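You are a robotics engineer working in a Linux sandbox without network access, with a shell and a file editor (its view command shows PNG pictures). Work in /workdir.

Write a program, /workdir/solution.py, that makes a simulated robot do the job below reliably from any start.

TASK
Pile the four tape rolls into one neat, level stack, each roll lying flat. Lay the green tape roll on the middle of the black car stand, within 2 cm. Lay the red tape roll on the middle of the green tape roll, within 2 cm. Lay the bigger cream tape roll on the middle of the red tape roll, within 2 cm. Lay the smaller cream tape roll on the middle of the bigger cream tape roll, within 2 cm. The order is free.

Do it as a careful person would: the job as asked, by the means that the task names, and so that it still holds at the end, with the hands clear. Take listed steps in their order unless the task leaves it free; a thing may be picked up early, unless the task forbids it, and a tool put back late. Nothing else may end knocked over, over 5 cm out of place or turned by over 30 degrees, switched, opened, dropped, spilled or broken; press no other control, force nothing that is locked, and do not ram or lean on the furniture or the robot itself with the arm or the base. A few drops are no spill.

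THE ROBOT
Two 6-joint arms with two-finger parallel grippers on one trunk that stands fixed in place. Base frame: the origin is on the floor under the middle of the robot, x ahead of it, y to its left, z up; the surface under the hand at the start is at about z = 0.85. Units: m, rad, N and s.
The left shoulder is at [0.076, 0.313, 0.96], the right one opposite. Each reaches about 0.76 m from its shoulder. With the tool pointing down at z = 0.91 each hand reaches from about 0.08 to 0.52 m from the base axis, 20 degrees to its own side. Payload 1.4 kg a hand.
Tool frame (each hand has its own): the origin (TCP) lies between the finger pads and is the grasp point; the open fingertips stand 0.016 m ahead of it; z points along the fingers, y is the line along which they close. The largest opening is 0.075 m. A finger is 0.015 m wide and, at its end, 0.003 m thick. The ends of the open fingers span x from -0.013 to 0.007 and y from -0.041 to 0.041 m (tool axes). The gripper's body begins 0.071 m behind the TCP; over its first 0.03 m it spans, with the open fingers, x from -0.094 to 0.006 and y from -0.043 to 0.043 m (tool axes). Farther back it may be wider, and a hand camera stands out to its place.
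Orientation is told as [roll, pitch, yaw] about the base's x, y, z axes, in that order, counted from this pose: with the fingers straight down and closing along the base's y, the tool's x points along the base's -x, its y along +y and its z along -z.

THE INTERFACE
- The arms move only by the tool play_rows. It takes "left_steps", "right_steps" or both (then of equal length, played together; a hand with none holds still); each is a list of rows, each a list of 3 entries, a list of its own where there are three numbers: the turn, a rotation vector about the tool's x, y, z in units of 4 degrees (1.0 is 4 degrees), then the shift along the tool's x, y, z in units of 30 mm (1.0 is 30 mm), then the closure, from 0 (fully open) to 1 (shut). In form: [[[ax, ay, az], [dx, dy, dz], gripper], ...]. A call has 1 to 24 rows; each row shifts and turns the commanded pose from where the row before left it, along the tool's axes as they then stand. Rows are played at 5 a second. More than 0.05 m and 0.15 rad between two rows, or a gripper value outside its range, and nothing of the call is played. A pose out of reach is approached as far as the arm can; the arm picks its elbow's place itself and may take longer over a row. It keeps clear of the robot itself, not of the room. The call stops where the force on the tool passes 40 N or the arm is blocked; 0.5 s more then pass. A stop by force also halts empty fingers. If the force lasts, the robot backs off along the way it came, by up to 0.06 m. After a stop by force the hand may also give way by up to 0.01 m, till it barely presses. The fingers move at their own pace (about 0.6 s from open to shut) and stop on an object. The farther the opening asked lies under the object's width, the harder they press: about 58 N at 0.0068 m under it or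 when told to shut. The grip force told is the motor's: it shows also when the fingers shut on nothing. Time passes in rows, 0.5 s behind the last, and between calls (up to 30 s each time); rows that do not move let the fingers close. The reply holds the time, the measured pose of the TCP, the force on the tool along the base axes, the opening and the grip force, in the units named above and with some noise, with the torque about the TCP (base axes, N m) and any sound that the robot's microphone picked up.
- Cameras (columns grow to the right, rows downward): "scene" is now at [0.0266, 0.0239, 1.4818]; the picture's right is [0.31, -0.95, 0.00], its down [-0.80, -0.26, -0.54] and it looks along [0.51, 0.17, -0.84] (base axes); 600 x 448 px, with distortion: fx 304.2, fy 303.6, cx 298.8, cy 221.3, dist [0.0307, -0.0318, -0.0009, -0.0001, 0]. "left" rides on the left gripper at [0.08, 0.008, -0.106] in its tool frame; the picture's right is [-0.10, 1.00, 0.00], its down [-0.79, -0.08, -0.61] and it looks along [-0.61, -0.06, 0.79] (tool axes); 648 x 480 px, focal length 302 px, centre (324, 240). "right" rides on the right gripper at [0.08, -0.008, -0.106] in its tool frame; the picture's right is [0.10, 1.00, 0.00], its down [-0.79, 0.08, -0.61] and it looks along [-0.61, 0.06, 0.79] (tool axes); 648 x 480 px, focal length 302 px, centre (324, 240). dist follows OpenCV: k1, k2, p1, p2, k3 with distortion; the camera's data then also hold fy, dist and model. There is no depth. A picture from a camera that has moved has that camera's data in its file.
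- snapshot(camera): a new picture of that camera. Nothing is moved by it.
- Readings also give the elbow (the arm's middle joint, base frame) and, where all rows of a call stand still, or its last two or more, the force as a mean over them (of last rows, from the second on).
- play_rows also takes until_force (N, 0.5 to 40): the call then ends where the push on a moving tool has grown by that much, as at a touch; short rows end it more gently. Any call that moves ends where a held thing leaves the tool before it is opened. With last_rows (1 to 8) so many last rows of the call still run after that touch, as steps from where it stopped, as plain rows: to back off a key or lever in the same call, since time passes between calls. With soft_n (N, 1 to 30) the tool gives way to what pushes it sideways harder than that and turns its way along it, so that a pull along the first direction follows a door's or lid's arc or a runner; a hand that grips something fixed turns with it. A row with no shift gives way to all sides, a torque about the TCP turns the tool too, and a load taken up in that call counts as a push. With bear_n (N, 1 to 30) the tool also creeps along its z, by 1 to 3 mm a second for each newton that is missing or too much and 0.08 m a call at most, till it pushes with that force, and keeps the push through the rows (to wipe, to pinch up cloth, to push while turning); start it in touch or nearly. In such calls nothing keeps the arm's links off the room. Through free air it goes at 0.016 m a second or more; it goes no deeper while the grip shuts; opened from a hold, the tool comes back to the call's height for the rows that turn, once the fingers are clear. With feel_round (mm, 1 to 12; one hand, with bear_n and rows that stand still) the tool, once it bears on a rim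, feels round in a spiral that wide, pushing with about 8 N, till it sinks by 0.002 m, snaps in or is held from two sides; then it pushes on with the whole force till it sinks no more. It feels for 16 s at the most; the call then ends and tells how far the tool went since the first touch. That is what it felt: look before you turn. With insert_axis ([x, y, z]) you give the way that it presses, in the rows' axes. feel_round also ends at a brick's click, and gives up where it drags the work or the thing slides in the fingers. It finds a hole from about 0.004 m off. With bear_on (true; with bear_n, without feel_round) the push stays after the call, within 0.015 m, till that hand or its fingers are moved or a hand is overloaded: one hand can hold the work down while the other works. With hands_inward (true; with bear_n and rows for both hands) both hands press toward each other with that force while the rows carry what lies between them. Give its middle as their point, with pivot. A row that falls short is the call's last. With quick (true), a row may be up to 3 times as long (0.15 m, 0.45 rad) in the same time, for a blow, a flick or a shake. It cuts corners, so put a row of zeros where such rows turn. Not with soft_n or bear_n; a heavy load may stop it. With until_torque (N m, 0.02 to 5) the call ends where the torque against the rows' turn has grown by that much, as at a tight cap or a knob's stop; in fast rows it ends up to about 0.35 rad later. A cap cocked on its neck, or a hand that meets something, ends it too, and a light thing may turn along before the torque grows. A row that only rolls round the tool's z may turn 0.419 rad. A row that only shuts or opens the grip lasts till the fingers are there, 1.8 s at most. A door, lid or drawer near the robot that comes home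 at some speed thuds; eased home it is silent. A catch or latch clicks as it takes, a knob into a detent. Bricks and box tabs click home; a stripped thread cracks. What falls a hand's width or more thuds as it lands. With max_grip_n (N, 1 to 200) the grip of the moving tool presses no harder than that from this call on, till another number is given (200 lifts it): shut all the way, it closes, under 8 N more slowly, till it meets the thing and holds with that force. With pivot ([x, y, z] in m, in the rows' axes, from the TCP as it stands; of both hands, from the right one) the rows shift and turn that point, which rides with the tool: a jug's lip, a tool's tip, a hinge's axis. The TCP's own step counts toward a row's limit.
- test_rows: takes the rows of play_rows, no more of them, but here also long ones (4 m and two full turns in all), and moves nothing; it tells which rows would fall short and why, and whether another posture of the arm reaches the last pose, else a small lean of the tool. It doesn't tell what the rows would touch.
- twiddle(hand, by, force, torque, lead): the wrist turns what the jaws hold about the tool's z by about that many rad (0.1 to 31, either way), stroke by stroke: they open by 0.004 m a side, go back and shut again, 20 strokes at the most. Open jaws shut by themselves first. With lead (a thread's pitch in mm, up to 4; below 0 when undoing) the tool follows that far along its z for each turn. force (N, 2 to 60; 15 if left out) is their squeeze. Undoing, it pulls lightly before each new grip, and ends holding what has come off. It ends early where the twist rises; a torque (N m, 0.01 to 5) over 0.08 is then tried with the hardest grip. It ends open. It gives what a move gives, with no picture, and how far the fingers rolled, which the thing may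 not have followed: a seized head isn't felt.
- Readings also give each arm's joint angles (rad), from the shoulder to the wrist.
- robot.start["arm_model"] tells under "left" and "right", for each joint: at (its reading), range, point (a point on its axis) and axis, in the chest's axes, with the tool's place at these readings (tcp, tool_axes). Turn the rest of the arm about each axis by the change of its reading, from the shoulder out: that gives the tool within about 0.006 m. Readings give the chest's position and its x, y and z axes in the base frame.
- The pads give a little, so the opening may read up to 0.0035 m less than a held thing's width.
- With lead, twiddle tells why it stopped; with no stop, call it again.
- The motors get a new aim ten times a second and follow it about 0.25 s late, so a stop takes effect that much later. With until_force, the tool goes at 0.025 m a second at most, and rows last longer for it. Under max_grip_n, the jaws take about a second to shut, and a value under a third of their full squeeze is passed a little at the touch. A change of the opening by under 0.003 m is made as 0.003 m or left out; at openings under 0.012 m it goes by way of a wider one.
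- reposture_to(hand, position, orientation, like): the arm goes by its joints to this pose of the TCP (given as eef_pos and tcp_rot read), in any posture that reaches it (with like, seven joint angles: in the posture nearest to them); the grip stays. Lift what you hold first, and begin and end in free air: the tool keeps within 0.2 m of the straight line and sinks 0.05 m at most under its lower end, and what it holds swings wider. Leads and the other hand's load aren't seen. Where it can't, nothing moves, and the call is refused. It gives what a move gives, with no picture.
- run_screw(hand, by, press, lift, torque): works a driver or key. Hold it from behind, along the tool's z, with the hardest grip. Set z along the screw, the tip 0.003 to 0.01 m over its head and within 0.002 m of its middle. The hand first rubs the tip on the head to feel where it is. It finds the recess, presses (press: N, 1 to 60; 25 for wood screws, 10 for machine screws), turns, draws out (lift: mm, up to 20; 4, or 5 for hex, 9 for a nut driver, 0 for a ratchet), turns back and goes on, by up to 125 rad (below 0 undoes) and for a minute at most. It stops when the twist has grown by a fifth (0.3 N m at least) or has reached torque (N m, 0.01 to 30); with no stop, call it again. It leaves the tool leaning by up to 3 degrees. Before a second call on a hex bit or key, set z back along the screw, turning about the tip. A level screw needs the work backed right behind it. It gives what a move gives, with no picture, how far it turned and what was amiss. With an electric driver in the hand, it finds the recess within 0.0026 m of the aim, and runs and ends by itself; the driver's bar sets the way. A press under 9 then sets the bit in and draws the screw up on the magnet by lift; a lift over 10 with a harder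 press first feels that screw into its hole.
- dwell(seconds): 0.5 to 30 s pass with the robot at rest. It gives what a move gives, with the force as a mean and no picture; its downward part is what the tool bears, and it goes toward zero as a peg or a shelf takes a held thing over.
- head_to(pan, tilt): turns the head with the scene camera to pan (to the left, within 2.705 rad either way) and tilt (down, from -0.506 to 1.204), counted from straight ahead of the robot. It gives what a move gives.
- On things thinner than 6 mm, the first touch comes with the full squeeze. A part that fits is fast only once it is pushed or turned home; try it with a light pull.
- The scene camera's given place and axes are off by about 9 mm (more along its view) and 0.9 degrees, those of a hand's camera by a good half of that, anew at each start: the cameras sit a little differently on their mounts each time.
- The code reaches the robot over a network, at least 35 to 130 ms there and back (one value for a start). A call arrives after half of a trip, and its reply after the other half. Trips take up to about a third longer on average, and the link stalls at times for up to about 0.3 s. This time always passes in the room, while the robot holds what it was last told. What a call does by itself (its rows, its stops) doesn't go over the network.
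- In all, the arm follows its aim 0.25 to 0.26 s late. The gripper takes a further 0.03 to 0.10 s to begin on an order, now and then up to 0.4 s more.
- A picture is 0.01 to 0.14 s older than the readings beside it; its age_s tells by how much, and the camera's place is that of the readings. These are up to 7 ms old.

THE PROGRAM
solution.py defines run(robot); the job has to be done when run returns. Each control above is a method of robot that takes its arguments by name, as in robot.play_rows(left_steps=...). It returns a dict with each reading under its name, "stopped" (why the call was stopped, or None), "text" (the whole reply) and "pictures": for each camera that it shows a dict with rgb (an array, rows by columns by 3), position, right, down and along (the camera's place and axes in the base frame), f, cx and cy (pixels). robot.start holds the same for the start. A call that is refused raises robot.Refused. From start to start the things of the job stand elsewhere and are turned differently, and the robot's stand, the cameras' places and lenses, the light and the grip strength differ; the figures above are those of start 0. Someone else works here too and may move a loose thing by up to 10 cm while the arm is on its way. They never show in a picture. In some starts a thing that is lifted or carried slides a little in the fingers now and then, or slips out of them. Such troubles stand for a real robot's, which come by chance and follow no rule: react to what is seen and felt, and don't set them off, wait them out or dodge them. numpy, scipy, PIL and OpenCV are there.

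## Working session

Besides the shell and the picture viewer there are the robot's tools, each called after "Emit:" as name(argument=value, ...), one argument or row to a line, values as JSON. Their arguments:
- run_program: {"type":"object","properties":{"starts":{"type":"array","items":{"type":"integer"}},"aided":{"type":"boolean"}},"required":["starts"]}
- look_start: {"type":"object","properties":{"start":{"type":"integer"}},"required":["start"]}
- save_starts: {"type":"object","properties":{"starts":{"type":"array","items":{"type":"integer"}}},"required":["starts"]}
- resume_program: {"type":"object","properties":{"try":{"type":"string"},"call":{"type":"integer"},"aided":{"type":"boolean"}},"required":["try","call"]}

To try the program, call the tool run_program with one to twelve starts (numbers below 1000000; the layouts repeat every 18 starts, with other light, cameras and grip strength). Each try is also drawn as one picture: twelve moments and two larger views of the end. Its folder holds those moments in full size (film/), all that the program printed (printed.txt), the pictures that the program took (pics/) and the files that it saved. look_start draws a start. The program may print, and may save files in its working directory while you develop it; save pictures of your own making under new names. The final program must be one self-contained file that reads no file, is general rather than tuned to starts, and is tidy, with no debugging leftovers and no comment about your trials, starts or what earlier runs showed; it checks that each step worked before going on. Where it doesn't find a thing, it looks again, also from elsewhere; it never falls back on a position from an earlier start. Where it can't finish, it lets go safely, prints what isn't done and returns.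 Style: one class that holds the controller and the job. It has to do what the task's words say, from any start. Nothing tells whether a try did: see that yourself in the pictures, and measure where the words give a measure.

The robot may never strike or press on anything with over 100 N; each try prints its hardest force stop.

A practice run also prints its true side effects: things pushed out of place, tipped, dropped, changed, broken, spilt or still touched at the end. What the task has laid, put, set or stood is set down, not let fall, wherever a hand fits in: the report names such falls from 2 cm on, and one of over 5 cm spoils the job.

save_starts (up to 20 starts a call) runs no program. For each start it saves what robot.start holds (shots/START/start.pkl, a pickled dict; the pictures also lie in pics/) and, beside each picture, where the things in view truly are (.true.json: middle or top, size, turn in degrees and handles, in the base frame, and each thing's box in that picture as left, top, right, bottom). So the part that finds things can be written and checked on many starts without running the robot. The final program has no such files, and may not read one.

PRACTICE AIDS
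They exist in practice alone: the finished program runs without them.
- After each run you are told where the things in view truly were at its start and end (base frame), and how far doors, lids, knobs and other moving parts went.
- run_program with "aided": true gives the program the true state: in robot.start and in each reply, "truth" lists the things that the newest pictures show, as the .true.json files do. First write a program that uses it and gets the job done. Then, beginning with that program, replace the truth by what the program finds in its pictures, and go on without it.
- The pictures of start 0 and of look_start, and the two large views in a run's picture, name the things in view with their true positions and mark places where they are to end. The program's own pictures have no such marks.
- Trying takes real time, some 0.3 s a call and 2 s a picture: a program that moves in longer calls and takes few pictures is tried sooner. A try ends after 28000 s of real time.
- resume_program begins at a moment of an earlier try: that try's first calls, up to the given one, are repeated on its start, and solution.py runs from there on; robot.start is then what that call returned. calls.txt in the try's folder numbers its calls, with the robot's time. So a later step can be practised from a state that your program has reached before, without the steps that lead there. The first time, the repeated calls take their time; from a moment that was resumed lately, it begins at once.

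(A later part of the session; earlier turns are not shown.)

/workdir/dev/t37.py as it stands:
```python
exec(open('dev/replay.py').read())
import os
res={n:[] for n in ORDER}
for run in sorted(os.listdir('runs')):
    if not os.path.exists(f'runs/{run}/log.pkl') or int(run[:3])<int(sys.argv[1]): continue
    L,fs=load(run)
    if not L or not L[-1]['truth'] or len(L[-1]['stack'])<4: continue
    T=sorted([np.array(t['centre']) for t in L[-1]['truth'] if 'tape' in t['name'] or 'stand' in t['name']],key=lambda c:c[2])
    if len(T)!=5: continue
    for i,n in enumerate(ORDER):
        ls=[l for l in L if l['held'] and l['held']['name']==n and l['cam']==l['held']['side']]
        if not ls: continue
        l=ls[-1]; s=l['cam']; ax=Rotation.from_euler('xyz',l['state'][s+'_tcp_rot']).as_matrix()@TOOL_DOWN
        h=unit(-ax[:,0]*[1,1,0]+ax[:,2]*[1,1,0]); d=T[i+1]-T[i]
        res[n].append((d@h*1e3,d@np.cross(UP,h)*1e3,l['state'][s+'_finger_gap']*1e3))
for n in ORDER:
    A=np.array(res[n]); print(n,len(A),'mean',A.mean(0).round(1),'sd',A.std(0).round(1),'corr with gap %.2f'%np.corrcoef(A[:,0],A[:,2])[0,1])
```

Emit:
run_program(
  starts=[115,116,117,118,119,120,121,124,143,140,132,161],
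  aided=true,
)

```text
start 115: the program ran to its end; ended at 335 s after 207 calls; force stops 0; side effects: none; picture: runs/026_start115/film.png
truly, at the start (base frame, m): insulating tape middle [0.444, 0.179, 0.859], turned -178.0 degrees; car stand middle [0.494, -0.036, 0.876], turned 83.0 degrees; insulating tape middle [0.586, 0.223, 0.859], turned -22.0 degrees; masking tape roll middle [0.681, 0.149, 0.864], turned 70.0 degrees; lining tape roll middle [0.646, -0.06, 0.856], turned -42.0 degrees; front left wheel middle [0.737, -0.302, 0.88], turned to -0.0 degrees (shut 0.0, open 360.0); steering knuckle middle [0.742, -0.297, 0.881], turned to 0.0 degrees (shut 0.0, open 16.0); suspension arm middle [0.764, -0.278, 0.874], turned to -0.0 degrees (shut 0.0, open 7.0); servo lead middle [0.771, -0.363, 0.861], turned to -0.0 degrees (shut 0.0, open 50.0); suspension arm middle [0.805, -0.229, 0.874], turned to -0.0 degrees (shut 0.0, open 7.0); steering knuckle middle [0.818, -0.203, 0.881], turned to 0.0 degrees (shut 0.0, open 16.0); front right wheel middle [0.823, -0.198, 0.88], turned to 0.0 degrees (shut 0.0, open 360.0)
truly, at the end (base frame, m): insulating tape middle [0.494, -0.037, 0.911], turned 158.0 degrees; car stand middle [0.494, -0.036, 0.876], turned 83.0 degrees; insulating tape middle [0.495, -0.037, 0.93], turned -23.0 degrees; masking tape roll middle [0.494, -0.038, 0.954], turned 42.0 degrees; lining tape roll middle [0.494, -0.039, 0.974], turned -60.0 degrees; spare wheel middle [0.615, 0.585, 0.863], turned -50.0 degrees; spare shock absorber middle [0.654, 0.488, 0.856], turned -78.0 degrees; spare wheel middle [0.6, 0.675, 0.863], turned -90.0 degrees
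truly, parts that move: front left wheel turns from 0 (shut) to 360 (open) degrees: -0 at the start, -0 to -0 on the way, -0 at the end; steering knuckle turns from 0 (shut) to 16 (open) degrees: 0 at the start, 0 to 0 on the way, 0 at the end; suspension arm turns from 0 (shut) to 7 (open) degrees: -0 at the start, -0 to -0 on the way, -0 at the end; servo lead turns from 0 (shut) to 50 (open) degrees: -0 at the start, -0 to -0 on the way, -0 at the end; suspension arm turns from 0 (shut) to 7 (open) degrees: -0 at the start, -0 to -0 on the way, -0 at the end; steering knuckle turns from 0 (shut) to 16 (open) degrees: 0 at the start, 0 to 0 on the way, 0 at the end; front right wheel turns from 0 (shut) to 360 (open) degrees: 0 at the start, 0 to 0 on the way, 0 at the end; pickup wheel turns from 0 (shut) to 360 (open) degrees: -0 at the start, -0 to -0 on the way, -0 at the end

start 116: the program ran to its end; ended at 212 s after 143 calls; force stops 0; side effects: none; picture: runs/026_start116/film.png
truly, at the start (base frame, m): insulating tape middle [0.401, 0.208, 0.859], turned 129.0 degrees; car stand middle [0.341, -0.052, 0.876], turned 126.0 degrees; insulating tape middle [0.544, 0.236, 0.859], turned -10.0 degrees; masking tape roll middle [0.623, 0.169, 0.864], turned 44.0 degrees; lining tape roll middle [0.553, 0.078, 0.856], turned 81.0 degrees; front left wheel middle [0.687, -0.302, 0.88], turned to -0.0 degrees (shut 0.0, open 360.0); steering knuckle middle [0.692, -0.297, 0.881], turned to 0.0 degrees (shut 0.0, open 16.0); suspension arm middle [0.714, -0.278, 0.874], turned to -0.0 degrees (shut 0.0, open 7.0); servo lead middle [0.721, -0.363, 0.861], turned to -0.0 degrees (shut 0.0, open 50.0); servo lead middle [0.735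, -0.355, 0.888], turned to 0.0 degrees (shut 0.0, open 50.0); suspension arm middle [0.755, -0.229, 0.874], turned to -0.0 degrees (shut 0.0, open 7.0); steering knuckle middle [0.768, -0.203, 0.881], turned to 0.0 degrees (shut 0.0, open 16.0); front right wheel middle [0.773, -0.198, 0.88], turned to 0.0 degrees (shut 0.0, open 360.0); rally car chassis middle [0.803, -0.31, 0.911], turned -39.0 degrees; battery pack middle [0.823, -0.285, 0.871], turned 141.0 degrees; rally car shell middle [0.752, -0.493, 0.89], turned -27.0 degrees
truly, at the end (base frame, m): insulating tape middle [0.34, -0.051, 0.911], turned 92.0 degrees; car stand middle [0.341, -0.052, 0.876], turned 126.0 degrees; insulating tape middle [0.341, -0.051, 0.93], turned -55.0 degrees; masking tape roll middle [0.34, -0.048, 0.954], turned 9.0 degrees; lining tape roll middle [0.341, -0.046, 0.974], turned 56.0 degrees; spare wheel middle [0.565, 0.585, 0.863], turned -50.0 degrees; spare shock absorber middle [0.604, 0.488, 0.856], turned -78.0 degrees; M3 by 10 screw middle [0.563, -0.185, 0.852], turned 40.0 degrees; spare wheel middle [0.55, 0.675, 0.863], turned -90.0 degrees; spare shock absorber middle [0.663, 0.441, 0.856], turned -23.0 degrees; spare wheel middle [0.645, 0.55, 0.863], turned 30.0 degrees; M3 by 8 screw middle [0.576, -0.168, 0.852], turned -70.0 degrees
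truly, parts that move: front left wheel turns from 0 (shut) to 360 (open) degrees: -0 at the start, -0 to -0 on the way, -0 at the end; steering knuckle turns from 0 (shut) to 16 (open) degrees: 0 at the start, 0 to 0 on the way, 0 at the end; suspension arm turns from 0 (shut) to 7 (open) degrees: -0 at the start, -0 to -0 on the way, -0 at the end; servo lead turns from 0 (shut) to 50 (open) degrees: -0 at the start, -0 to -0 on the way, -0 at the end; servo lead turns from 0 (shut) to 50 (open) degrees: 0 at the start, 0 to 0 on the way, 0 at the end; suspension arm turns from 0 (shut) to 7 (open) degrees: -0 at the start, -0 to -0 on the way, -0 at the end; steering knuckle turns from 0 (shut) to 16 (open) degrees: 0 at the start, 0 to 0 on the way, 0 at the end; front right wheel turns from 0 (shut) to 360 (open) degrees: 0 at the start, 0 to 0 on the way, 0 at the end

start 117: the program ran to its end; ended at 250 s after 158 calls; force stops 0; side effects: none; picture: runs/026_start117/film.png
truly, at the start (base frame, m): insulating tape middle [0.33, 0.12, 0.859], turned -51.0 degrees; car stand middle [0.382, -0.134, 0.876], turned 100.0 degrees; insulating tape middle [0.517, 0.11, 0.859], turned 158.0 degrees; masking tape roll middle [0.659, -0.07, 0.864], turned -41.0 degrees; lining tape roll middle [0.594, -0.012, 0.856], turned 176.0 degrees; M3 by 10 screw middle [0.563, -0.235, 0.852], turned 40.0 degrees; M3 by 8 screw middle [0.576, -0.218, 0.852], turned -70.0 degrees; front left wheel middle [0.687, -0.352, 0.88], turned to -0.0 degrees (shut 0.0, open 360.0); suspension arm middle [0.714, -0.328, 0.874], turned to -0.0 degrees (shut 0.0, open 7.0); spare wheel middle [0.565, 0.535, 0.863], turned -50.0 degrees; spare wheel middle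 [0.55, 0.625, 0.863], turned -90.0 degrees; steering knuckle middle [0.768, -0.253, 0.881], turned to 0.0 degrees (shut 0.0, open 16.0); front right wheel middle [0.773, -0.248, 0.88], turned to 0.0 degrees (shut 0.0, open 360.0); used cable tie middle [0.581, 0.364, 0.852], turned -70.0 degrees; spare shock absorber middle [0.604, 0.438, 0.856], turned -78.0 degrees; M3 by 12 screw middle [0.655, -0.001, 0.852], turned -15.0 degrees
truly, at the end (base frame, m): insulating tape middle [0.38, -0.138, 0.911], turned -89.0 degrees; car stand middle [0.382, -0.134, 0.876], turned 100.0 degrees; insulating tape middle [0.383, -0.139, 0.93], turned 123.0 degrees; masking tape roll middle [0.384, -0.138, 0.954], turned -36.0 degrees; lining tape roll middle [0.384, -0.139, 0.974], turned 158.0 degrees; spare wheel middle [0.565, 0.535, 0.863], turned -50.0 degrees; spare shock absorber middle [0.604, 0.438, 0.856], turned -78.0 degrees; spare wheel middle [0.55, 0.625, 0.863], turned -90.0 degrees; M3 by 10 screw middle [0.563, -0.235, 0.852], turned 40.0 degrees; M3 by 8 screw middle [0.576, -0.218, 0.852], turned -70.0 degrees; spare wheel middle [0.645, 0.5, 0.863], turned 30.0 degrees; spare shock absorber middle [0.663, 0.391, 0.856], turned -23.0 degrees; spare wheel middle [0.638, 0.605, 0.863], turned -10.0 degrees; front left wheel middle [0.687, -0.352, 0.88], turned to -0.0 degrees (shut 0.0, open 360.0)
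truly, parts that move: front left wheel turns from 0 (shut) to 360 (open) degrees: -0 at the start, -0 to -0 on the way, -0 at the end; suspension arm turns from 0 (shut) to 7 (open) degrees: -0 at the start, -0 to -0 on the way, -0 at the end; steering knuckle turns from 0 (shut) to 16 (open) degrees: 0 at the start, 0 to 0 on the way, 0 at the end; front right wheel turns from 0 (shut) to 360 (open) degrees: 0 at the start, 0 to 0 on the way, 0 at the end; pickup wheel turns from 0 (shut) to 360 (open) degrees: -0 at the start, -0 to -0 on the way, -0 at the end; pickup wheel turns from 0 (shut) to 360 (open) degrees: -0 at the start, -0 to -0 on the way, -0 at the end; pickup wheel turns from 0 (shut) to 360 (open) degrees: -0 at the start, -0 to -0 on the way, -0 at the end; suspension arm turns from 0 (shut) to 7 (open) degrees: -0 at the start, -0 to -0 on the way, -0 at the end

start 118: the program ran to its end; ended at 269 s after 172 calls; force stops 0; side effects: none; picture: runs/026_start118/film.png
truly, at the start (base frame, m): insulating tape middle [0.372, 0.03, 0.859], turned -93.0 degrees; car stand middle [0.435, -0.178, 0.876], turned 71.0 degrees; insulating tape middle [0.576, 0.098, 0.859], turned -79.0 degrees; masking tape roll middle [0.598, -0.026, 0.864], turned 110.0 degrees; lining tape roll middle [0.649, -0.17, 0.856], turned -131.0 degrees; used cable tie middle [0.631, 0.313, 0.852], turned -70.0 degrees; spare wheel middle [0.615, 0.485, 0.863], turned -50.0 degrees; spare shock absorber middle [0.655, 0.387, 0.856], turned -78.0 degrees; spare wheel middle [0.6, 0.575, 0.863], turned -90.0 degrees; spare shock absorber middle [0.713, 0.341, 0.856], turned -23.0 degrees
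truly, at the end (base frame, m): insulating tape middle [0.431, -0.179, 0.911], turned -134.0 degrees; car stand middle [0.435, -0.178, 0.876], turned 71.0 degrees; insulating tape middle [0.43, -0.179, 0.93], turned -109.0 degrees; masking tape roll middle [0.425, -0.18, 0.954], turned 114.0 degrees; lining tape roll middle [0.425, -0.179, 0.974], turned -135.0 degrees; spare wheel middle [0.615, 0.485, 0.863], turned -50.0 degrees; spare wheel middle [0.6, 0.575, 0.863], turned -90.0 degrees; M3 by 10 screw middle [0.613, -0.286, 0.852], turned 40.0 degrees; spare shock absorber middle [0.655, 0.387, 0.856], turned -78.0 degrees
truly, parts that move: front left wheel turns from 0 (shut) to 360 (open) degrees: -0 at the start, -0 to -0 on the way, -0 at the end; suspension arm turns from 0 (shut) to 7 (open) degrees: -0 at the start, -0 to -0 on the way, -0 at the end; suspension arm turns from 0 (shut) to 7 (open) degrees: -0 at the start, -0 to -0 on the way, -0 at the end; front right wheel turns from 0 (shut) to 360 (open) degrees: 0 at the start, 0 to 0 on the way, 0 at the end; pickup wheel turns from 0 (shut) to 360 (open) degrees: -0 at the start, -0 to -0 on the way, -0 at the end; steering knuckle turns from 0 (shut) to 16 (open) degrees: 0 at the start, 0 to 0 on the way, 0 at the end; pickup wheel turns from 0 (shut) to 360 (open) degrees: -0 at the start, -0 to -0 on the way, -0 at the end; pickup wheel turns from 0 (shut) to 360 (open) degrees: -0 at the start, -0 to -0 on the way, -0 at the end

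start 119: the program ran to its end; ended at 359 s after 213 calls; force stops 0; side effects: none; picture: runs/026_start119/film.png
truly, at the start (base frame, m): insulating tape middle [0.385, 0.1, 0.859], turned 23.0 degrees; car stand middle [0.495, -0.162, 0.876], turned 168.0 degrees; insulating tape middle [0.568, 0.132, 0.859], turned -95.0 degrees; masking tape roll middle [0.6, -0.071, 0.864], turned 174.0 degrees; lining tape roll middle [0.618, -0.003, 0.856], turned -82.0 degrees; M3 by 10 screw middle [0.613, -0.285, 0.852], turned 40.0 degrees; M3 by 8 screw middle [0.626, -0.268, 0.852], turned -70.0 degrees; suspension arm middle [0.764, -0.378, 0.874], turned to -0.0 degrees (shut 0.0, open 7.0); spare wheel middle [0.615, 0.485, 0.863], turned -50.0 degrees; M3 by 12 screw middle [0.705, -0.051, 0.852], turned -15.0 degrees; spare wheel middle [0.6, 0.575, 0.863], turned -90.0 degrees; steering knuckle middle [0.818, -0.303, 0.881], turned to 0.0 degrees (shut 0.0, open 16.0); front right wheel middle [0.823, -0.298, 0.88], turned to 0.0 degrees (shut 0.0, open 360.0); pickup wheel middle [0.793, -0.144, 0.878], turned to -0.0 degrees (shut 0.0, open 360.0); spare shock absorber middle [0.654, 0.388, 0.856], turned -78.0 degrees
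truly, at the end (base frame, m): insulating tape middle [0.496, -0.166, 0.911], turned 2.0 degrees; car stand middle [0.495, -0.162, 0.876], turned 168.0 degrees; insulating tape middle [0.496, -0.169, 0.93], turned -122.0 degrees; masking tape roll middle [0.495, -0.17, 0.954], turned -164.0 degrees; lining tape roll middle [0.495, -0.169, 0.974], turned -80.0 degrees; spare wheel middle [0.615, 0.485, 0.863], turned -50.0 degrees; spare wheel middle [0.6, 0.575, 0.863], turned -90.0 degrees; spare shock absorber middle [0.654, 0.388, 0.856], turned -78.0 degrees
truly, parts that move: suspension arm turns from 0 (shut) to 7 (open) degrees: -0 at the start, -0 to -0 on the way, -0 at the end; steering knuckle turns from 0 (shut) to 16 (open) degrees: 0 at the start, 0 to 0 on the way, 0 at the end; front right wheel turns from 0 (shut) to 360 (open) degrees: 0 at the start, 0 to 0 on the way, 0 at the end; pickup wheel turns from 0 (shut) to 360 (open) degrees: -0 at the start, -0 to -0 on the way, -0 at the end; pickup wheel turns from 0 (shut) to 360 (open) degrees: -0 at the start, -0 to -0 on the way, -0 at the end; front left wheel turns from 0 (shut) to 360 (open) degrees: -0 at the start, -0 to -0 on the way, -0 at the end; pickup wheel turns from 0 (shut) to 360 (open) degrees: -0 at the start, -0 to -0 on the way, -0 at the end; suspension arm turns from 0 (shut) to 7 (open) degrees: -0 at the start, -0 to -0 on the way, -0 at the end

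start 120: the program ran to its end; ended at 250 s after 151 calls; force stops 0; side effects: none; picture: runs/026_start120/film.png
truly, at the start (base frame, m): insulating tape middle [0.438, 0.201, 0.859], turned -177.0 degrees; car stand middle [0.417, -0.097, 0.876], turned 156.0 degrees; insulating tape middle [0.544, 0.201, 0.859], turned 11.0 degrees; masking tape roll middle [0.582, 0.087, 0.864], turned -127.0 degrees; lining tape roll middle [0.621, -0.007, 0.856], turned -12.0 degrees; front left wheel middle [0.687, -0.302, 0.88], turned to -0.0 degrees (shut 0.0, open 360.0); suspension arm middle [0.714, -0.278, 0.874], turned to -0.0 degrees (shut 0.0, open 7.0); servo lead middle [0.721, -0.363, 0.861], turned to -0.0 degrees (shut 0.0, open 50.0); spare wheel middle [0.565, 0.585, 0.863], turned -50.0 degrees; steering knuckle middle [0.768, -0.203, 0.881], turned to 0.0 degrees (shut 0.0, open 16.0); front right wheel middle [0.773, -0.198, 0.88], turned to 0.0 degrees (shut 0.0, open 360.0); spare wheel middle [0.55, 0.675, 0.863], turned -90.0 degrees; rally car chassis middle [0.803, -0.31, 0.911], turned -39.0 degrees; used cable tie middle [0.581, 0.414, 0.852], turned -70.0 degrees; spare shock absorber middle [0.604, 0.488, 0.856], turned -78.0 degrees; rally car shell middle [0.752, -0.493, 0.89], turned -27.0 degrees
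truly, at the end (base frame, m): insulating tape middle [0.421, -0.095, 0.911], turned 146.0 degrees; car stand middle [0.417, -0.097, 0.876], turned 156.0 degrees; insulating tape middle [0.424, -0.098, 0.93], turned -31.0 degrees; masking tape roll middle [0.424, -0.097, 0.954], turned -157.0 degrees; lining tape roll middle [0.422, -0.096, 0.974], turned -31.0 degrees; spare wheel middle [0.565, 0.585, 0.863], turned -50.0 degrees; spare shock absorber middle [0.604, 0.488, 0.856], turned -78.0 degrees; spare wheel middle [0.55, 0.675, 0.863], turned -90.0 degrees; M3 by 10 screw middle [0.563, -0.185, 0.852], turned 40.0 degrees; spare wheel middle [0.645, 0.55, 0.863], turned 30.0 degrees; spare shock absorber middle [0.663, 0.441, 0.856], turned -23.0 degrees; M3 by 8 screw middle [0.576, -0.168, 0.852], turned -70.0 degrees
truly, parts that move: front left wheel turns from 0 (shut) to 360 (open) degrees: -0 at the start, -0 to -0 on the way, -0 at the end; suspension arm turns from 0 (shut) to 7 (open) degrees: -0 at the start, -0 to -0 on the way, -0 at the end; servo lead turns from 0 (shut) to 50 (open) degrees: -0 at the start, -0 to -0 on the way, -0 at the end; steering knuckle turns from 0 (shut) to 16 (open) degrees: 0 at the start, 0 to 0 on the way, 0 at the end; front right wheel turns from 0 (shut) to 360 (open) degrees: 0 at the start, 0 to 0 on the way, 0 at the end; pickup wheel turns from 0 (shut) to 360 (open) degrees: -0 at the start, -0 to -0 on the way, -0 at the end; pickup wheel turns from 0 (shut) to 360 (open) degrees: -0 at the start, -0 to -0 on the way, -0 at the end; pickup wheel turns from 0 (shut) to 360 (open) degrees: -0 at the start, -0 to -0 on the way, -0 at the end

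start 121: the program ran to its end; ended at 237 s after 162 calls; force stops 0; side effects: none; picture: runs/026_start121/film.png
truly, at the start (base frame, m): insulating tape middle [0.391, 0.133, 0.859], turned 91.0 degrees; car stand middle [0.334, -0.048, 0.876], turned -113.0 degrees; insulating tape middle [0.483, 0.162, 0.859], turned -143.0 degrees; masking tape roll middle [0.667, 0.127, 0.864], turned -176.0 degrees; lining tape roll middle [0.574, -0.113, 0.856], turned 66.0 degrees; M3 by 10 screw middle [0.563, -0.235, 0.852], turned 40.0 degrees; M3 by 8 screw middle [0.576, -0.218, 0.852], turned -70.0 degrees; front left wheel middle [0.687, -0.352, 0.88], turned to -0.0 degrees (shut 0.0, open 360.0); suspension arm middle [0.714, -0.328, 0.874], turned to -0.0 degrees (shut 0.0, open 7.0); spare wheel middle [0.565, 0.535, 0.863], turned -50.0 degrees; spare wheel middle [0.55, 0.625, 0.863], turned -90.0 degrees; front right wheel middle [0.773, -0.248, 0.88], turned to 0.0 degrees (shut 0.0, open 360.0); M3 by 12 screw middle [0.655, -0.001, 0.852], turned -15.0 degrees; used cable tie middle [0.581, 0.364, 0.852], turned -70.0 degrees; spare shock absorber middle [0.604, 0.438, 0.856], turned -78.0 degrees; pickup wheel middle [0.743, -0.094, 0.878], turned to -0.0 degrees (shut 0.0, open 360.0)
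truly, at the end (base frame, m): insulating tape middle [0.334, -0.048, 0.911], turned 56.0 degrees; car stand middle [0.334, -0.048, 0.876], turned -113.0 degrees; insulating tape middle [0.337, -0.046, 0.93], turned -172.0 degrees; masking tape roll middle [0.335, -0.044, 0.954], turned 148.0 degrees; lining tape roll middle [0.336, -0.043, 0.974], turned 85.0 degrees; spare wheel middle [0.565, 0.535, 0.863], turned -50.0 degrees; spare shock absorber middle [0.604, 0.438, 0.856], turned -78.0 degrees; spare wheel middle [0.55, 0.625, 0.863], turned -90.0 degrees; spare wheel middle [0.645, 0.5, 0.863], turned 30.0 degrees; spare shock absorber middle [0.663, 0.391, 0.856], turned -23.0 degrees; spare wheel middle [0.638, 0.605, 0.863], turned -10.0 degrees; front left wheel middle [0.687, -0.352, 0.88], turned to -0.0 degrees (shut 0.0, open 360.0)
truly, parts that move: front left wheel turns from 0 (shut) to 360 (open) degrees: -0 at the start, -0 to -0 on the way, -0 at the end; suspension arm turns from 0 (shut) to 7 (open) degrees: -0 at the start, -0 to -0 on the way, -0 at the end; front right wheel turns from 0 (shut) to 360 (open) degrees: 0 at the start, 0 to 0 on the way, 0 at the end; pickup wheel turns from 0 (shut) to 360 (open) degrees: -0 at the start, -0 to -0 on the way, -0 at the end; steering knuckle turns from 0 (shut) to 16 (open) degrees: 0 at the start, 0 to 0 on the way, 0 at the end; pickup wheel turns from 0 (shut) to 360 (open) degrees: -0 at the start, -0 to -0 on the way, -0 at the end; pickup wheel turns from 0 (shut) to 360 (open) degrees: -0 at the start, -0 to -0 on the way, -0 at the end; suspension arm turns from 0 (shut) to 7 (open) degrees: -0 at the start, -0 to -0 on the way, -0 at the end

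start 124: the program ran to its end; ended at 267 s after 169 calls; force stops 0; side effects: none; picture: runs/026_start124/film.png
truly, at the start (base frame, m): insulating tape middle [0.407, 0.128, 0.859], turned -64.0 degrees; car stand middle [0.368, -0.057, 0.876], turned 163.0 degrees; insulating tape middle [0.534, 0.178, 0.859], turned -1.0 degrees; masking tape roll middle [0.556, 0.042, 0.864], turned -83.0 degrees; lining tape roll middle [0.657, -0.161, 0.856], turned 58.0 degrees; M3 by 10 screw middle [0.563, -0.235, 0.852], turned 40.0 degrees; front left wheel middle [0.687, -0.352, 0.88], turned to -0.0 degrees (shut 0.0, open 360.0); suspension arm middle [0.714, -0.328, 0.874], turned to -0.0 degrees (shut 0.0, open 7.0); spare wheel middle [0.565, 0.535, 0.863], turned -50.0 degrees; steering knuckle middle [0.768, -0.253, 0.881], turned to 0.0 degrees (shut 0.0, open 16.0); front right wheel middle [0.773, -0.248, 0.88], turned to 0.0 degrees (shut 0.0, open 360.0); spare wheel middle [0.55, 0.625, 0.863], turned -90.0 degrees; used cable tie middle [0.581, 0.364, 0.852], turned -70.0 degrees; M3 by 12 screw middle [0.655, -0.001, 0.852], turned -15.0 degrees; spare shock absorber middle [0.604, 0.438, 0.856], turned -78.0 degrees; pickup wheel middle [0.743, -0.094, 0.878], turned to -0.0 degrees (shut 0.0, open 360.0)
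truly, at the end (base frame, m): insulating tape middle [0.37, -0.054, 0.911], turned -88.0 degrees; car stand middle [0.368, -0.057, 0.876], turned 163.0 degrees; insulating tape middle [0.37, -0.055, 0.93], turned -30.0 degrees; masking tape roll middle [0.369, -0.054, 0.954], turned -105.0 degrees; lining tape roll middle [0.369, -0.054, 0.974], turned 75.0 degrees; spare wheel middle [0.565, 0.535, 0.863], turned -50.0 degrees; spare shock absorber middle [0.604, 0.438, 0.856], turned -78.0 degrees; spare wheel middle [0.55, 0.625, 0.863], turned -90.0 degrees; spare wheel middle [0.645, 0.5, 0.863], turned 30.0 degrees; spare shock absorber middle [0.663, 0.391, 0.856], turned -23.0 degrees; spare wheel middle [0.638, 0.605, 0.863], turned -10.0 degrees; front left wheel middle [0.687, -0.352, 0.88], turned to -0.0 degrees (shut 0.0, open 360.0); steering knuckle middle [0.692, -0.347, 0.881], turned to 0.0 degrees (shut 0.0, open 16.0)
truly, parts that move: front left wheel turns from 0 (shut) to 360 (open) degrees: -0 at the start, -0 to -0 on the way, -0 at the end; suspension arm turns from 0 (shut) to 7 (open) degrees: -0 at the start, -0 to -0 on the way, -0 at the end; steering knuckle turns from 0 (shut) to 16 (open) degrees: 0 at the start, 0 to 0 on the way, 0 at the end; front right wheel turns from 0 (shut) to 360 (open) degrees: 0 at the start, 0 to 0 on the way, 0 at the end; pickup wheel turns from 0 (shut) to 360 (open) degrees: -0 at the start, -0 to -0 on the way, -0 at the end; steering knuckle turns from 0 (shut) to 16 (open) degrees: 0 at the start, 0 to 0 on the way, 0 at the end; steering knuckle turns from 0 (shut) to 16 (open) degrees: 0 at the start, 0 to 0 on the way, 0 at the end; pickup wheel turns from 0 (shut) to 360 (open) degrees: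 -0 at the start, -0 to -0 on the way, -0 at the end

start 143: the program ran to its end; ended at 281 s after 178 calls; force stops 0; side effects: none; picture: runs/026_start143/film.png
truly, at the start (base frame, m): insulating tape middle [0.417, 0.208, 0.859], turned -127.0 degrees; car stand middle [0.434, 0.021, 0.876], turned 162.0 degrees; insulating tape middle [0.573, 0.176, 0.859], turned -96.0 degrees; masking tape roll middle [0.686, 0.15, 0.864], turned -158.0 degrees; lining tape roll middle [0.678, -0.047, 0.856], turned -128.0 degrees; M3 by 10 screw middle [0.663, -0.185, 0.852], turned 40.0 degrees; front left wheel middle [0.787, -0.302, 0.88], turned to -0.0 degrees (shut 0.0, open 360.0); steering knuckle middle [0.792, -0.297, 0.881], turned to 0.0 degrees (shut 0.0, open 16.0); suspension arm middle [0.814, -0.278, 0.874], turned to -0.0 degrees (shut 0.0, open 7.0)
truly, at the end (base frame, m): insulating tape middle [0.438, 0.023, 0.911], turned -148.0 degrees; car stand middle [0.434, 0.021, 0.876], turned 162.0 degrees; insulating tape middle [0.439, 0.022, 0.93], turned -57.0 degrees; masking tape roll middle [0.439, 0.021, 0.954], turned 179.0 degrees; lining tape roll middle [0.441, 0.024, 0.974], turned -109.0 degrees
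truly, parts that move: front left wheel turns from 0 (shut) to 360 (open) degrees: -0 at the start, -0 to -0 on the way, -0 at the end; steering knuckle turns from 0 (shut) to 16 (open) degrees: 0 at the start, 0 to 0 on the way, 0 at the end; suspension arm turns from 0 (shut) to 7 (open) degrees: -0 at the start, -0 to -0 on the way, -0 at the end; pickup wheel turns from 0 (shut) to 360 (open) degrees: -0 at the start, -0 to -0 on the way, -0 at the end; pickup wheel turns from 0 (shut) to 360 (open) degrees: -0 at the start, -0 to -0 on the way, -0 at the end; pickup wheel turns from 0 (shut) to 360 (open) degrees: -0 at the start, -0 to -0 on the way, -0 at the end; front right wheel turns from 0 (shut) to 360 (open) degrees: 0 at the start, 0 to 0 on the way, 0 at the end; pickup wheel turns from 0 (shut) to 360 (open) degrees: -0 at the start, -0 to -0 on the way, -0 at the end

start 140: the program ran to its end; ended at 292 s after 190 calls; force stops 0; side effects: none; picture: runs/026_start140/film.png
truly, at the start (base frame, m): insulating tape middle [0.476, 0.16, 0.859], turned 9.0 degrees; car stand middle [0.479, -0.048, 0.876], turned 93.0 degrees; insulating tape middle [0.59, 0.207, 0.859], turned -16.0 degrees; masking tape roll middle [0.669, 0.219, 0.864], turned 148.0 degrees; lining tape roll middle [0.709, -0.086, 0.856], turned -17.0 degrees; front left wheel middle [0.737, -0.302, 0.88], turned to -0.0 degrees (shut 0.0, open 360.0); steering knuckle middle [0.742, -0.297, 0.881], turned to 0.0 degrees (shut 0.0, open 16.0); suspension arm middle [0.764, -0.278, 0.874], turned to -0.0 degrees (shut 0.0, open 7.0); servo lead middle [0.771, -0.363, 0.861], turned to -0.0 degrees (shut 0.0, open 50.0); suspension arm middle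 [0.805, -0.229, 0.874], turned to -0.0 degrees (shut 0.0, open 7.0); steering knuckle middle [0.818, -0.203, 0.881], turned to 0.0 degrees (shut 0.0, open 16.0); front right wheel middle [0.823, -0.198, 0.88], turned to 0.0 degrees (shut 0.0, open 360.0); M3 by 8 screw middle [0.686, 0.078, 0.852], turned 70.0 degrees
truly, at the end (base frame, m): insulating tape middle [0.478, -0.049, 0.911], turned -12.0 degrees; car stand middle [0.479, -0.048, 0.876], turned 94.0 degrees; insulating tape middle [0.479, -0.051, 0.93], turned -47.0 degrees; masking tape roll middle [0.478, -0.05, 0.954], turned 114.0 degrees; lining tape roll middle [0.479, -0.05, 0.974], turned -5.0 degrees; spare wheel middle [0.615, 0.585, 0.863], turned -50.0 degrees; spare shock absorber middle [0.654, 0.488, 0.856], turned -78.0 degrees; spare wheel middle [0.6, 0.675, 0.863], turned -90.0 degrees
truly, parts that move: front left wheel turns from 0 (shut) to 360 (open) degrees: -0 at the start, -0 to -0 on the way, -0 at the end; steering knuckle turns from 0 (shut) to 16 (open) degrees: 0 at the start, 0 to 0 on the way, 0 at the end; suspension arm turns from 0 (shut) to 7 (open) degrees: -0 at the start, -0 to -0 on the way, -0 at the end; servo lead turns from 0 (shut) to 50 (open) degrees: -0 at the start, -0 to -0 on the way, -0 at the end; suspension arm turns from 0 (shut) to 7 (open) degrees: -0 at the start, -0 to -0 on the way, -0 at the end; steering knuckle turns from 0 (shut) to 16 (open) degrees: 0 at the start, 0 to 0 on the way, 0 at the end; front right wheel turns from 0 (shut) to 360 (open) degrees: 0 at the start, 0 to 0 on the way, 0 at the end; pickup wheel turns from 0 (shut) to 360 (open) degrees: -0 at the start, -0 to -0 on the way, -0 at the end

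start 132: the program ran to its end; ended at 237 s after 160 calls; force stops 0; side effects: none; picture: runs/026_start132/film.png
truly, at the start (base frame, m): insulating tape middle [0.384, 0.059, 0.859], turned -174.0 degrees; car stand middle [0.338, -0.126, 0.876], turned 144.0 degrees; insulating tape middle [0.527, 0.082, 0.859], turned 162.0 degrees; masking tape roll middle [0.622, 0.022, 0.864], turned 116.0 degrees; lining tape roll middle [0.686, -0.151, 0.856], turned 156.0 degrees; M3 by 10 screw middle [0.563, -0.285, 0.852], turned 40.0 degrees; M3 by 8 screw middle [0.576, -0.268, 0.852], turned -70.0 degrees; front left wheel middle [0.687, -0.402, 0.88], turned to -0.0 degrees (shut 0.0, open 360.0); steering knuckle middle [0.692, -0.397, 0.881], turned to 0.0 degrees (shut 0.0, open 16.0); suspension arm middle [0.714, -0.378, 0.874], turned to -0.0 degrees (shut 0.0, open 7.0); suspension arm middle [0.755, -0.329, 0.874], turned to -0.0 degrees (shut 0.0, open 7.0); M3 by 12 screw middle [0.655, -0.051, 0.852], turned -15.0 degrees; servo lead middle [0.721, -0.463, 0.861], turned to -0.0 degrees (shut 0.0, open 50.0); M3 by 8 screw middle [0.636, -0.022, 0.852], turned 70.0 degrees; steering knuckle middle [0.768, -0.303, 0.881], turned to 0.0 degrees (shut 0.0, open 16.0); front right wheel middle [0.773, -0.298, 0.88], turned to 0.0 degrees (shut 0.0, open 360.0)
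truly, at the end (base frame, m): insulating tape middle [0.381, -0.16, 0.911], turned 169.0 degrees; car stand middle [0.384, -0.157, 0.876], turned 138.0 degrees; insulating tape middle [0.383, -0.162, 0.93], turned 137.0 degrees; masking tape roll middle [0.383, -0.16, 0.954], turned 90.0 degrees; lining tape roll middle [0.381, -0.162, 0.974], turned 166.0 degrees; spare wheel middle [0.565, 0.485, 0.863], turned -50.0 degrees; spare wheel middle [0.55, 0.575, 0.863], turned -90.0 degrees; M3 by 10 screw middle [0.563, -0.285, 0.852], turned 40.0 degrees; spare shock absorber middle [0.604, 0.388, 0.856], turned -78.0 degrees; spare wheel middle [0.645, 0.45, 0.863], turned 30.0 degrees; spare wheel middle [0.638, 0.555, 0.863], turned -10.0 degrees; spare shock absorber middle [0.663, 0.341, 0.856], turned -23.0 degrees; front left wheel middle [0.687, -0.402, 0.88], turned to -0.0 degrees (shut 0.0, open 360.0); steering knuckle middle [0.692, -0.397, 0.881], turned to 0.0 degrees (shut 0.0, open 16.0)
truly, parts that move: front left wheel turns from 0 (shut) to 360 (open) degrees: -0 at the start, -0 to -0 on the way, -0 at the end; steering knuckle turns from 0 (shut) to 16 (open) degrees: 0 at the start, 0 to 0 on the way, 0 at the end; suspension arm turns from 0 (shut) to 7 (open) degrees: -0 at the start, -0 to -0 on the way, -0 at the end; suspension arm turns from 0 (shut) to 7 (open) degrees: -0 at the start, -0 to -0 on the way, -0 at the end; servo lead turns from 0 (shut) to 50 (open) degrees: -0 at the start, -0 to -0 on the way, -0 at the end; steering knuckle turns from 0 (shut) to 16 (open) degrees: 0 at the start, 0 to 0 on the way, 0 at the end; front right wheel turns from 0 (shut) to 360 (open) degrees: 0 at the start, 0 to 0 on the way, 0 at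 the end; steering knuckle turns from 0 (shut) to 16 (open) degrees: 0 at the start, 0 to 0 on the way, 0 at the end

start 161: the program ran to its end; ended at 279 s after 191 calls; force stops 0; side effects: none; picture: runs/026_start161/film.png
truly, at the start (base frame, m): insulating tape middle [0.417, 0.208, 0.859], turned -127.0 degrees; car stand middle [0.434, 0.021, 0.876], turned 162.0 degrees; insulating tape middle [0.573, 0.176, 0.859], turned -96.0 degrees; masking tape roll middle [0.686, 0.15, 0.864], turned -158.0 degrees; lining tape roll middle [0.678, -0.047, 0.856], turned -128.0 degrees; M3 by 10 screw middle [0.663, -0.185, 0.852], turned 40.0 degrees; front left wheel middle [0.787, -0.302, 0.88], turned to -0.0 degrees (shut 0.0, open 360.0); steering knuckle middle [0.792, -0.297, 0.881], turned to 0.0 degrees (shut 0.0, open 16.0); suspension arm middle [0.814, -0.278, 0.874], turned to -0.0 degrees (shut 0.0, open 7.0); servo lead middle [0.821, -0.363, 0.861], turned to -0.0 degrees (shut 0.0, open 50.0)
truly, at the end (base frame, m): insulating tape middle [0.439, 0.022, 0.911], turned -145.0 degrees; car stand middle [0.434, 0.021, 0.876], turned 162.0 degrees; insulating tape middle [0.44, 0.022, 0.93], turned -125.0 degrees; masking tape roll middle [0.441, 0.021, 0.954], turned 178.0 degrees; lining tape roll middle [0.442, 0.025, 0.974], turned -108.0 degrees
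truly, parts that move: front left wheel turns from 0 (shut) to 360 (open) degrees: -0 at the start, -0 to -0 on the way, -0 at the end; steering knuckle turns from 0 (shut) to 16 (open) degrees: 0 at the start, 0 to 0 on the way, 0 at the end; suspension arm turns from 0 (shut) to 7 (open) degrees: -0 at the start, -0 to -0 on the way, -0 at the end; servo lead turns from 0 (shut) to 50 (open) degrees: -0 at the start, -0 to -0 on the way, -0 at the end; pickup wheel turns from 0 (shut) to 360 (open) degrees: -0 at the start, -0 to -0 on the way, -0 at the end; pickup wheel turns from 0 (shut) to 360 (open) degrees: -0 at the start, -0 to -0 on the way, -0 at the end; pickup wheel turns from 0 (shut) to 360 (open) degrees: -0 at the start, -0 to -0 on the way, -0 at the end; front right wheel turns from 0 (shut) to 360 (open) degrees: 0 at the start, 0 to 0 on the way, 0 at the end
```

```bash
cd /workdir && for s in 115 116 117 118 119 120 121 124 143 140 132 161; do echo == $s; grep -n "Looking again\|!!\|place (array\|no longer\|Traceback" runs/026_start$s/out.txt | cut -c1-170; done; python3 dev/t37.py 26
```

```text
== 115
15:   !! 16 stopped in row 6 (left hand): the held thing left the tool; the commanded pose is now the measured one
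16:   !! stopped stopped in row 6 (left hand): the held thing left the tool; the commanded pose is now the measured one
17:Looking again: the green roll slipped out of the fingers.
69:   !! 64 stopped in row 4 (left hand): the held thing left the tool; the commanded pose is now the measured one
70:   !! stopped stopped in row 4 (left hand): the held thing left the tool; the commanded pose is now the measured one
71:Looking again: the left arm stopped (stopped in row 4 (left hand): the held thing left the tool; the commanded pose is now the measured one).
72:Looking again: the red roll slipped out of the fingers.
93:   !! 85 stopped in row 6 (left hand): the held thing left the tool; the commanded pose is now the measured one
94:   !! stopped stopped in row 6 (left hand): the held thing left the tool; the commanded pose is now the measured one
95:Looking again: the red roll slipped out of the fingers.
== 116
== 117
16:Looking again: the green roll is not where it was.
== 118
13:Looking again: the green roll is not where it was.
== 119
10:Looking again: the green roll is not where it was.
28:   !! 33 stopped in row 5 (right hand): the held thing left the tool; the commanded pose is now the measured one
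29:   !! stopped stopped in row 5 (right hand): the held thing left the tool; the commanded pose is now the measured one
30:Looking again: the green roll slipped out of the fingers.
45:   !! 49 stopped in row 5 (right hand): the held thing left the tool; the commanded pose is now the measured one
46:   !! stopped stopped in row 5 (right hand): the held thing left the tool; the commanded pose is now the measured one
47:Looking again: the green roll slipped out of the fingers.
== 120
44:Looking again: the red roll is not where it was.
== 121
48:Looking again: the red roll is not where it was.
== 124
55:   !! 53 stopped in row 6 (left hand): the held thing left the tool; the commanded pose is now the measured one
56:   !! stopped stopped in row 6 (left hand): the held thing left the tool; the commanded pose is now the measured one
57:Looking again: the red roll slipped out of the fingers.
== 143
49:Looking again: the red roll is not where it was.
== 140
133:  !! drag right small cream roll
== 132
== 161
56:Looking again: the red roll is not where it was.
green roll 12 mean [-0.2  0.4 60.2] sd [2.2 2.8 0.6] corr with gap -0.28
red roll 12 mean [ 1.5  0.3 60.6] sd [1.3 1.4 0.5] corr with gap -0.49
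big cream roll 12 mean [-1.2  0.  38.7] sd [1.8 0.7 0.6] corr with gap -0.41
small cream roll 12 mean [ 0.4  0.3 26.5] sd [1.8 1.1 0.4] corr with gap -0.05
```

```bash
cd /workdir && for sl in 117:16 118:13 119:10 120:44 121:48 143:49 161:56; do s=${sl%:*}; l=${sl#*:}; echo == $s; sed -n "1,$((l+2))p" runs/026_start$s/out.txt | grep "scene \[" | tail -2 | cut -c1-150; sed -n "$((l-3)),$((l-1))p" runs/026_start$s/out.txt | cut -c1-130; done; sed -n 62,76p runs/026_start115/out.txt | cut -c1-200
```

```text
== 117
 #1 call 6 t=8 scene [('i', 0.33, 0.12, 0.859), ('c', 0.382, -0.134, 0.876), ('i', 0.517, 0.11, 0.859), ('m', 0.659, -0.07, 0.864), ('l', 0.594, -0.01
 #6 call 25 t=38 scene [('i', 0.408, 0.182, 0.859), ('c', 0.382, -0.134, 0.876), ('i', 0.517, 0.11, 0.859), ('m', 0.659, -0.07, 0.864), ('l', 0.594, -
    green roll: [0.3327 0.118  0.8636] d [ 1.7 -1.   0.2] sl 0 sup 0.92 shown 1.00 sc 0.93 lean [ 1.1 -0.3 -0.3] 
    nudge 3 err [-0.3  0.2  3.5] spare 33 F [-2.1, -2.1, -0.6]
 #5 call 22 t=31 right tcp [0.331  0.1164 0.904 ] F [-2.1, -2.1, -0.6] gap 0.0749
== 118
 #1 call 5 t=7 scene [('i', 0.372, 0.03, 0.859), ('c', 0.435, -0.178, 0.876), ('i', 0.576, 0.098, 0.859), ('m', 0.598, -0.026, 0.864), ('l', 0.649, -0
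 #7 call 20 t=32 scene [('i', 0.367, 0.124, 0.859), ('c', 0.435, -0.178, 0.876), ('i', 0.576, 0.098, 0.859), ('m', 0.598, -0.026, 0.864), ('l', 0.649,
  plan green roll right tilt 12 swing 0
    nudge 1 err [-0.4 -0.2 -0.9] spare 57 F [0.4, 0.9, 1.7]
 #6 call 17 t=26 right tcp [0.3702 0.0358 0.8966] F [0.4, 0.9, 1.7] gap 0.075
== 119
 #1 call 6 t=9 scene [('i', 0.385, 0.1, 0.859), ('c', 0.495, -0.162, 0.876), ('i', 0.568, 0.132, 0.859), ('m', 0.6, -0.071, 0.864), ('l', 0.618, -0.00
 #4 call 18 t=34 scene [('i', 0.396, 0.029, 0.859), ('c', 0.495, -0.162, 0.876), ('i', 0.568, 0.132, 0.859), ('m', 0.6, -0.071, 0.864), ('l', 0.618, -
  plan green roll right tilt 18 swing 0
    nudge 3 err [1.3 1.  1.9] spare 26 F [-1.2, -0.2, -1.8]
 #3 call 14 t=25 right tcp [0.3813 0.1079 0.902 ] F [-1.2, -0.2, -1.8] gap 0.0751
== 120
 #10 call 37 t=58 scene [('i', 0.421, -0.095, 0.911), ('c', 0.417, -0.097, 0.876), ('i', 0.544, 0.201, 0.859), ('m', 0.582, 0.087, 0.864), ('l', 0.621
 #13 call 47 t=76 scene [('i', 0.421, -0.095, 0.911), ('c', 0.417, -0.097, 0.876), ('i', 0.589, 0.255, 0.859), ('m', 0.582, 0.087, 0.864), ('l', 0.621
  plan red roll left tilt 29 swing -0
    nudge 2 err [ 0.1  0.4 -0.3] spare 87 F [-0.2, 0.2, 0.2]
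 #12 call 44 t=71 left tcp [0.5418 0.2021 0.8909] F [-0.2, 0.2, 0.2] gap 0.0749
== 121
 #11 call 34 t=49 scene [('i', 0.334, -0.049, 0.911), ('c', 0.334, -0.048, 0.876), ('i', 0.483, 0.162, 0.859), ('m', 0.667, 0.127, 0.864), ('l', 0.574
 #14 call 45 t=68 scene [('i', 0.334, -0.049, 0.911), ('c', 0.334, -0.048, 0.876), ('i', 0.517, 0.102, 0.859), ('m', 0.667, 0.127, 0.864), ('l', 0.574
  plan red roll left tilt 12 swing 0
    nudge 3 err [ 0.8  0.3 -0.6] spare 71 F [4.7, -1.0, -0.3]
 #13 call 42 t=63 left tcp [0.4818 0.1538 0.897 ] F [4.7, -1.0, -0.3] gap 0.0746
== 143
 #12 call 42 t=63 scene [('i', 0.438, 0.023, 0.911), ('c', 0.434, 0.021, 0.876), ('i', 0.573, 0.176, 0.859), ('m', 0.686, 0.15, 0.864), ('l', 0.678, -
 #15 call 53 t=89 scene [('i', 0.438, 0.023, 0.911), ('c', 0.434, 0.021, 0.876), ('i', 0.536, 0.101, 0.859), ('m', 0.686, 0.15, 0.864), ('l', 0.678, -
  plan red roll left tilt 18 swing 0
    nudge 2 err [0.8 0.1 1.2] spare 23 F [7.7, -2.2, 1.8]
 #14 call 49 t=79 left tcp [0.5722 0.1729 0.9012] F [7.7, -2.2, 1.8] gap 0.0749
== 161
 #13 call 47 t=64 scene [('i', 0.439, 0.022, 0.911), ('c', 0.434, 0.021, 0.876), ('i', 0.573, 0.176, 0.859), ('m', 0.686, 0.15, 0.864), ('l', 0.678, -
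 #16 call 59 t=89 scene [('i', 0.439, 0.022, 0.911), ('c', 0.434, 0.021, 0.876), ('i', 0.604, 0.222, 0.859), ('m', 0.686, 0.15, 0.864), ('l', 0.678, -
  plan red roll left tilt 18 swing -0
    nudge 3 err [ 0.4  1.1 -0.3] spare 23 F [13.4, -4.0, 1.9]
 #15 call 55 t=80 left tcp [0.5719 0.175  0.899 ] F [13.4, -4.0, 1.9] gap 0.0745
    nudge 3 err [-0.7  0.9 -1.5] spare 87 F [4.8, -0.3, -1.6]
 #17 call 60 t=101 left tcp [0.5818 0.2222 0.8741] F [4.8, -0.3, -1.6] gap 0.0746
    red roll: [0.5872 0.2224 0.8644] d [0.5 1.8 0.9] sl 0 sup 0.92 shown 1.00 sc 0.91 lean [ 0.4  2.1 -0.2] 
  gap 0.0 -> 0.0597 16.3
 #18 call 63 t=106 left tcp [0.5775 0.2221 0.9006] F [0.6, 0.4, -2.7] gap 0.0597
    held [0.5813 0.2215 0.8912] in tool [ 1.5 -0.1 10.1] n [-0.544  0.002 -0.839] tilt 1.6 sup 0.92
  place (None, np.float64(-0.664520676921521))
   !! 64 stopped in row 4 (left hand): the held thing left the tool; the commanded pose is now the measured one
   !! stopped stopped in row 4 (left hand): the held thing left the tool; the commanded pose is now the measured one
Looking again: the left arm stopped (stopped in row 4 (left hand): the held thing left the tool; the commanded pose is now the measured one).
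Looking again: the red roll slipped out of the fingers.
 #19 call 68 t=115 scene [('i', 0.494, -0.037, 0.911), ('c', 0.494, -0.036, 0.876), ('i', 0.58, 0.218, 0.859), ('m', 0.681, 0.149, 0.864), ('l', 0.646, -0.06, 0.856)]
    scene 1 car s [ 0.497 -0.041  0.902] 1.00/1.00 | green [ 0.498 -0.043  0.912] 0.00/0.00 | red r [0.579 0.214 0.859] 0.57/0.96 | big c [0.681 0.146 0.864] 0.77/0.83 | small [ 0.649 -0.064  0.856] 0
  plan red roll left tilt 33 swing 0
  gap 0.075 -> 0.0746 0.0
```

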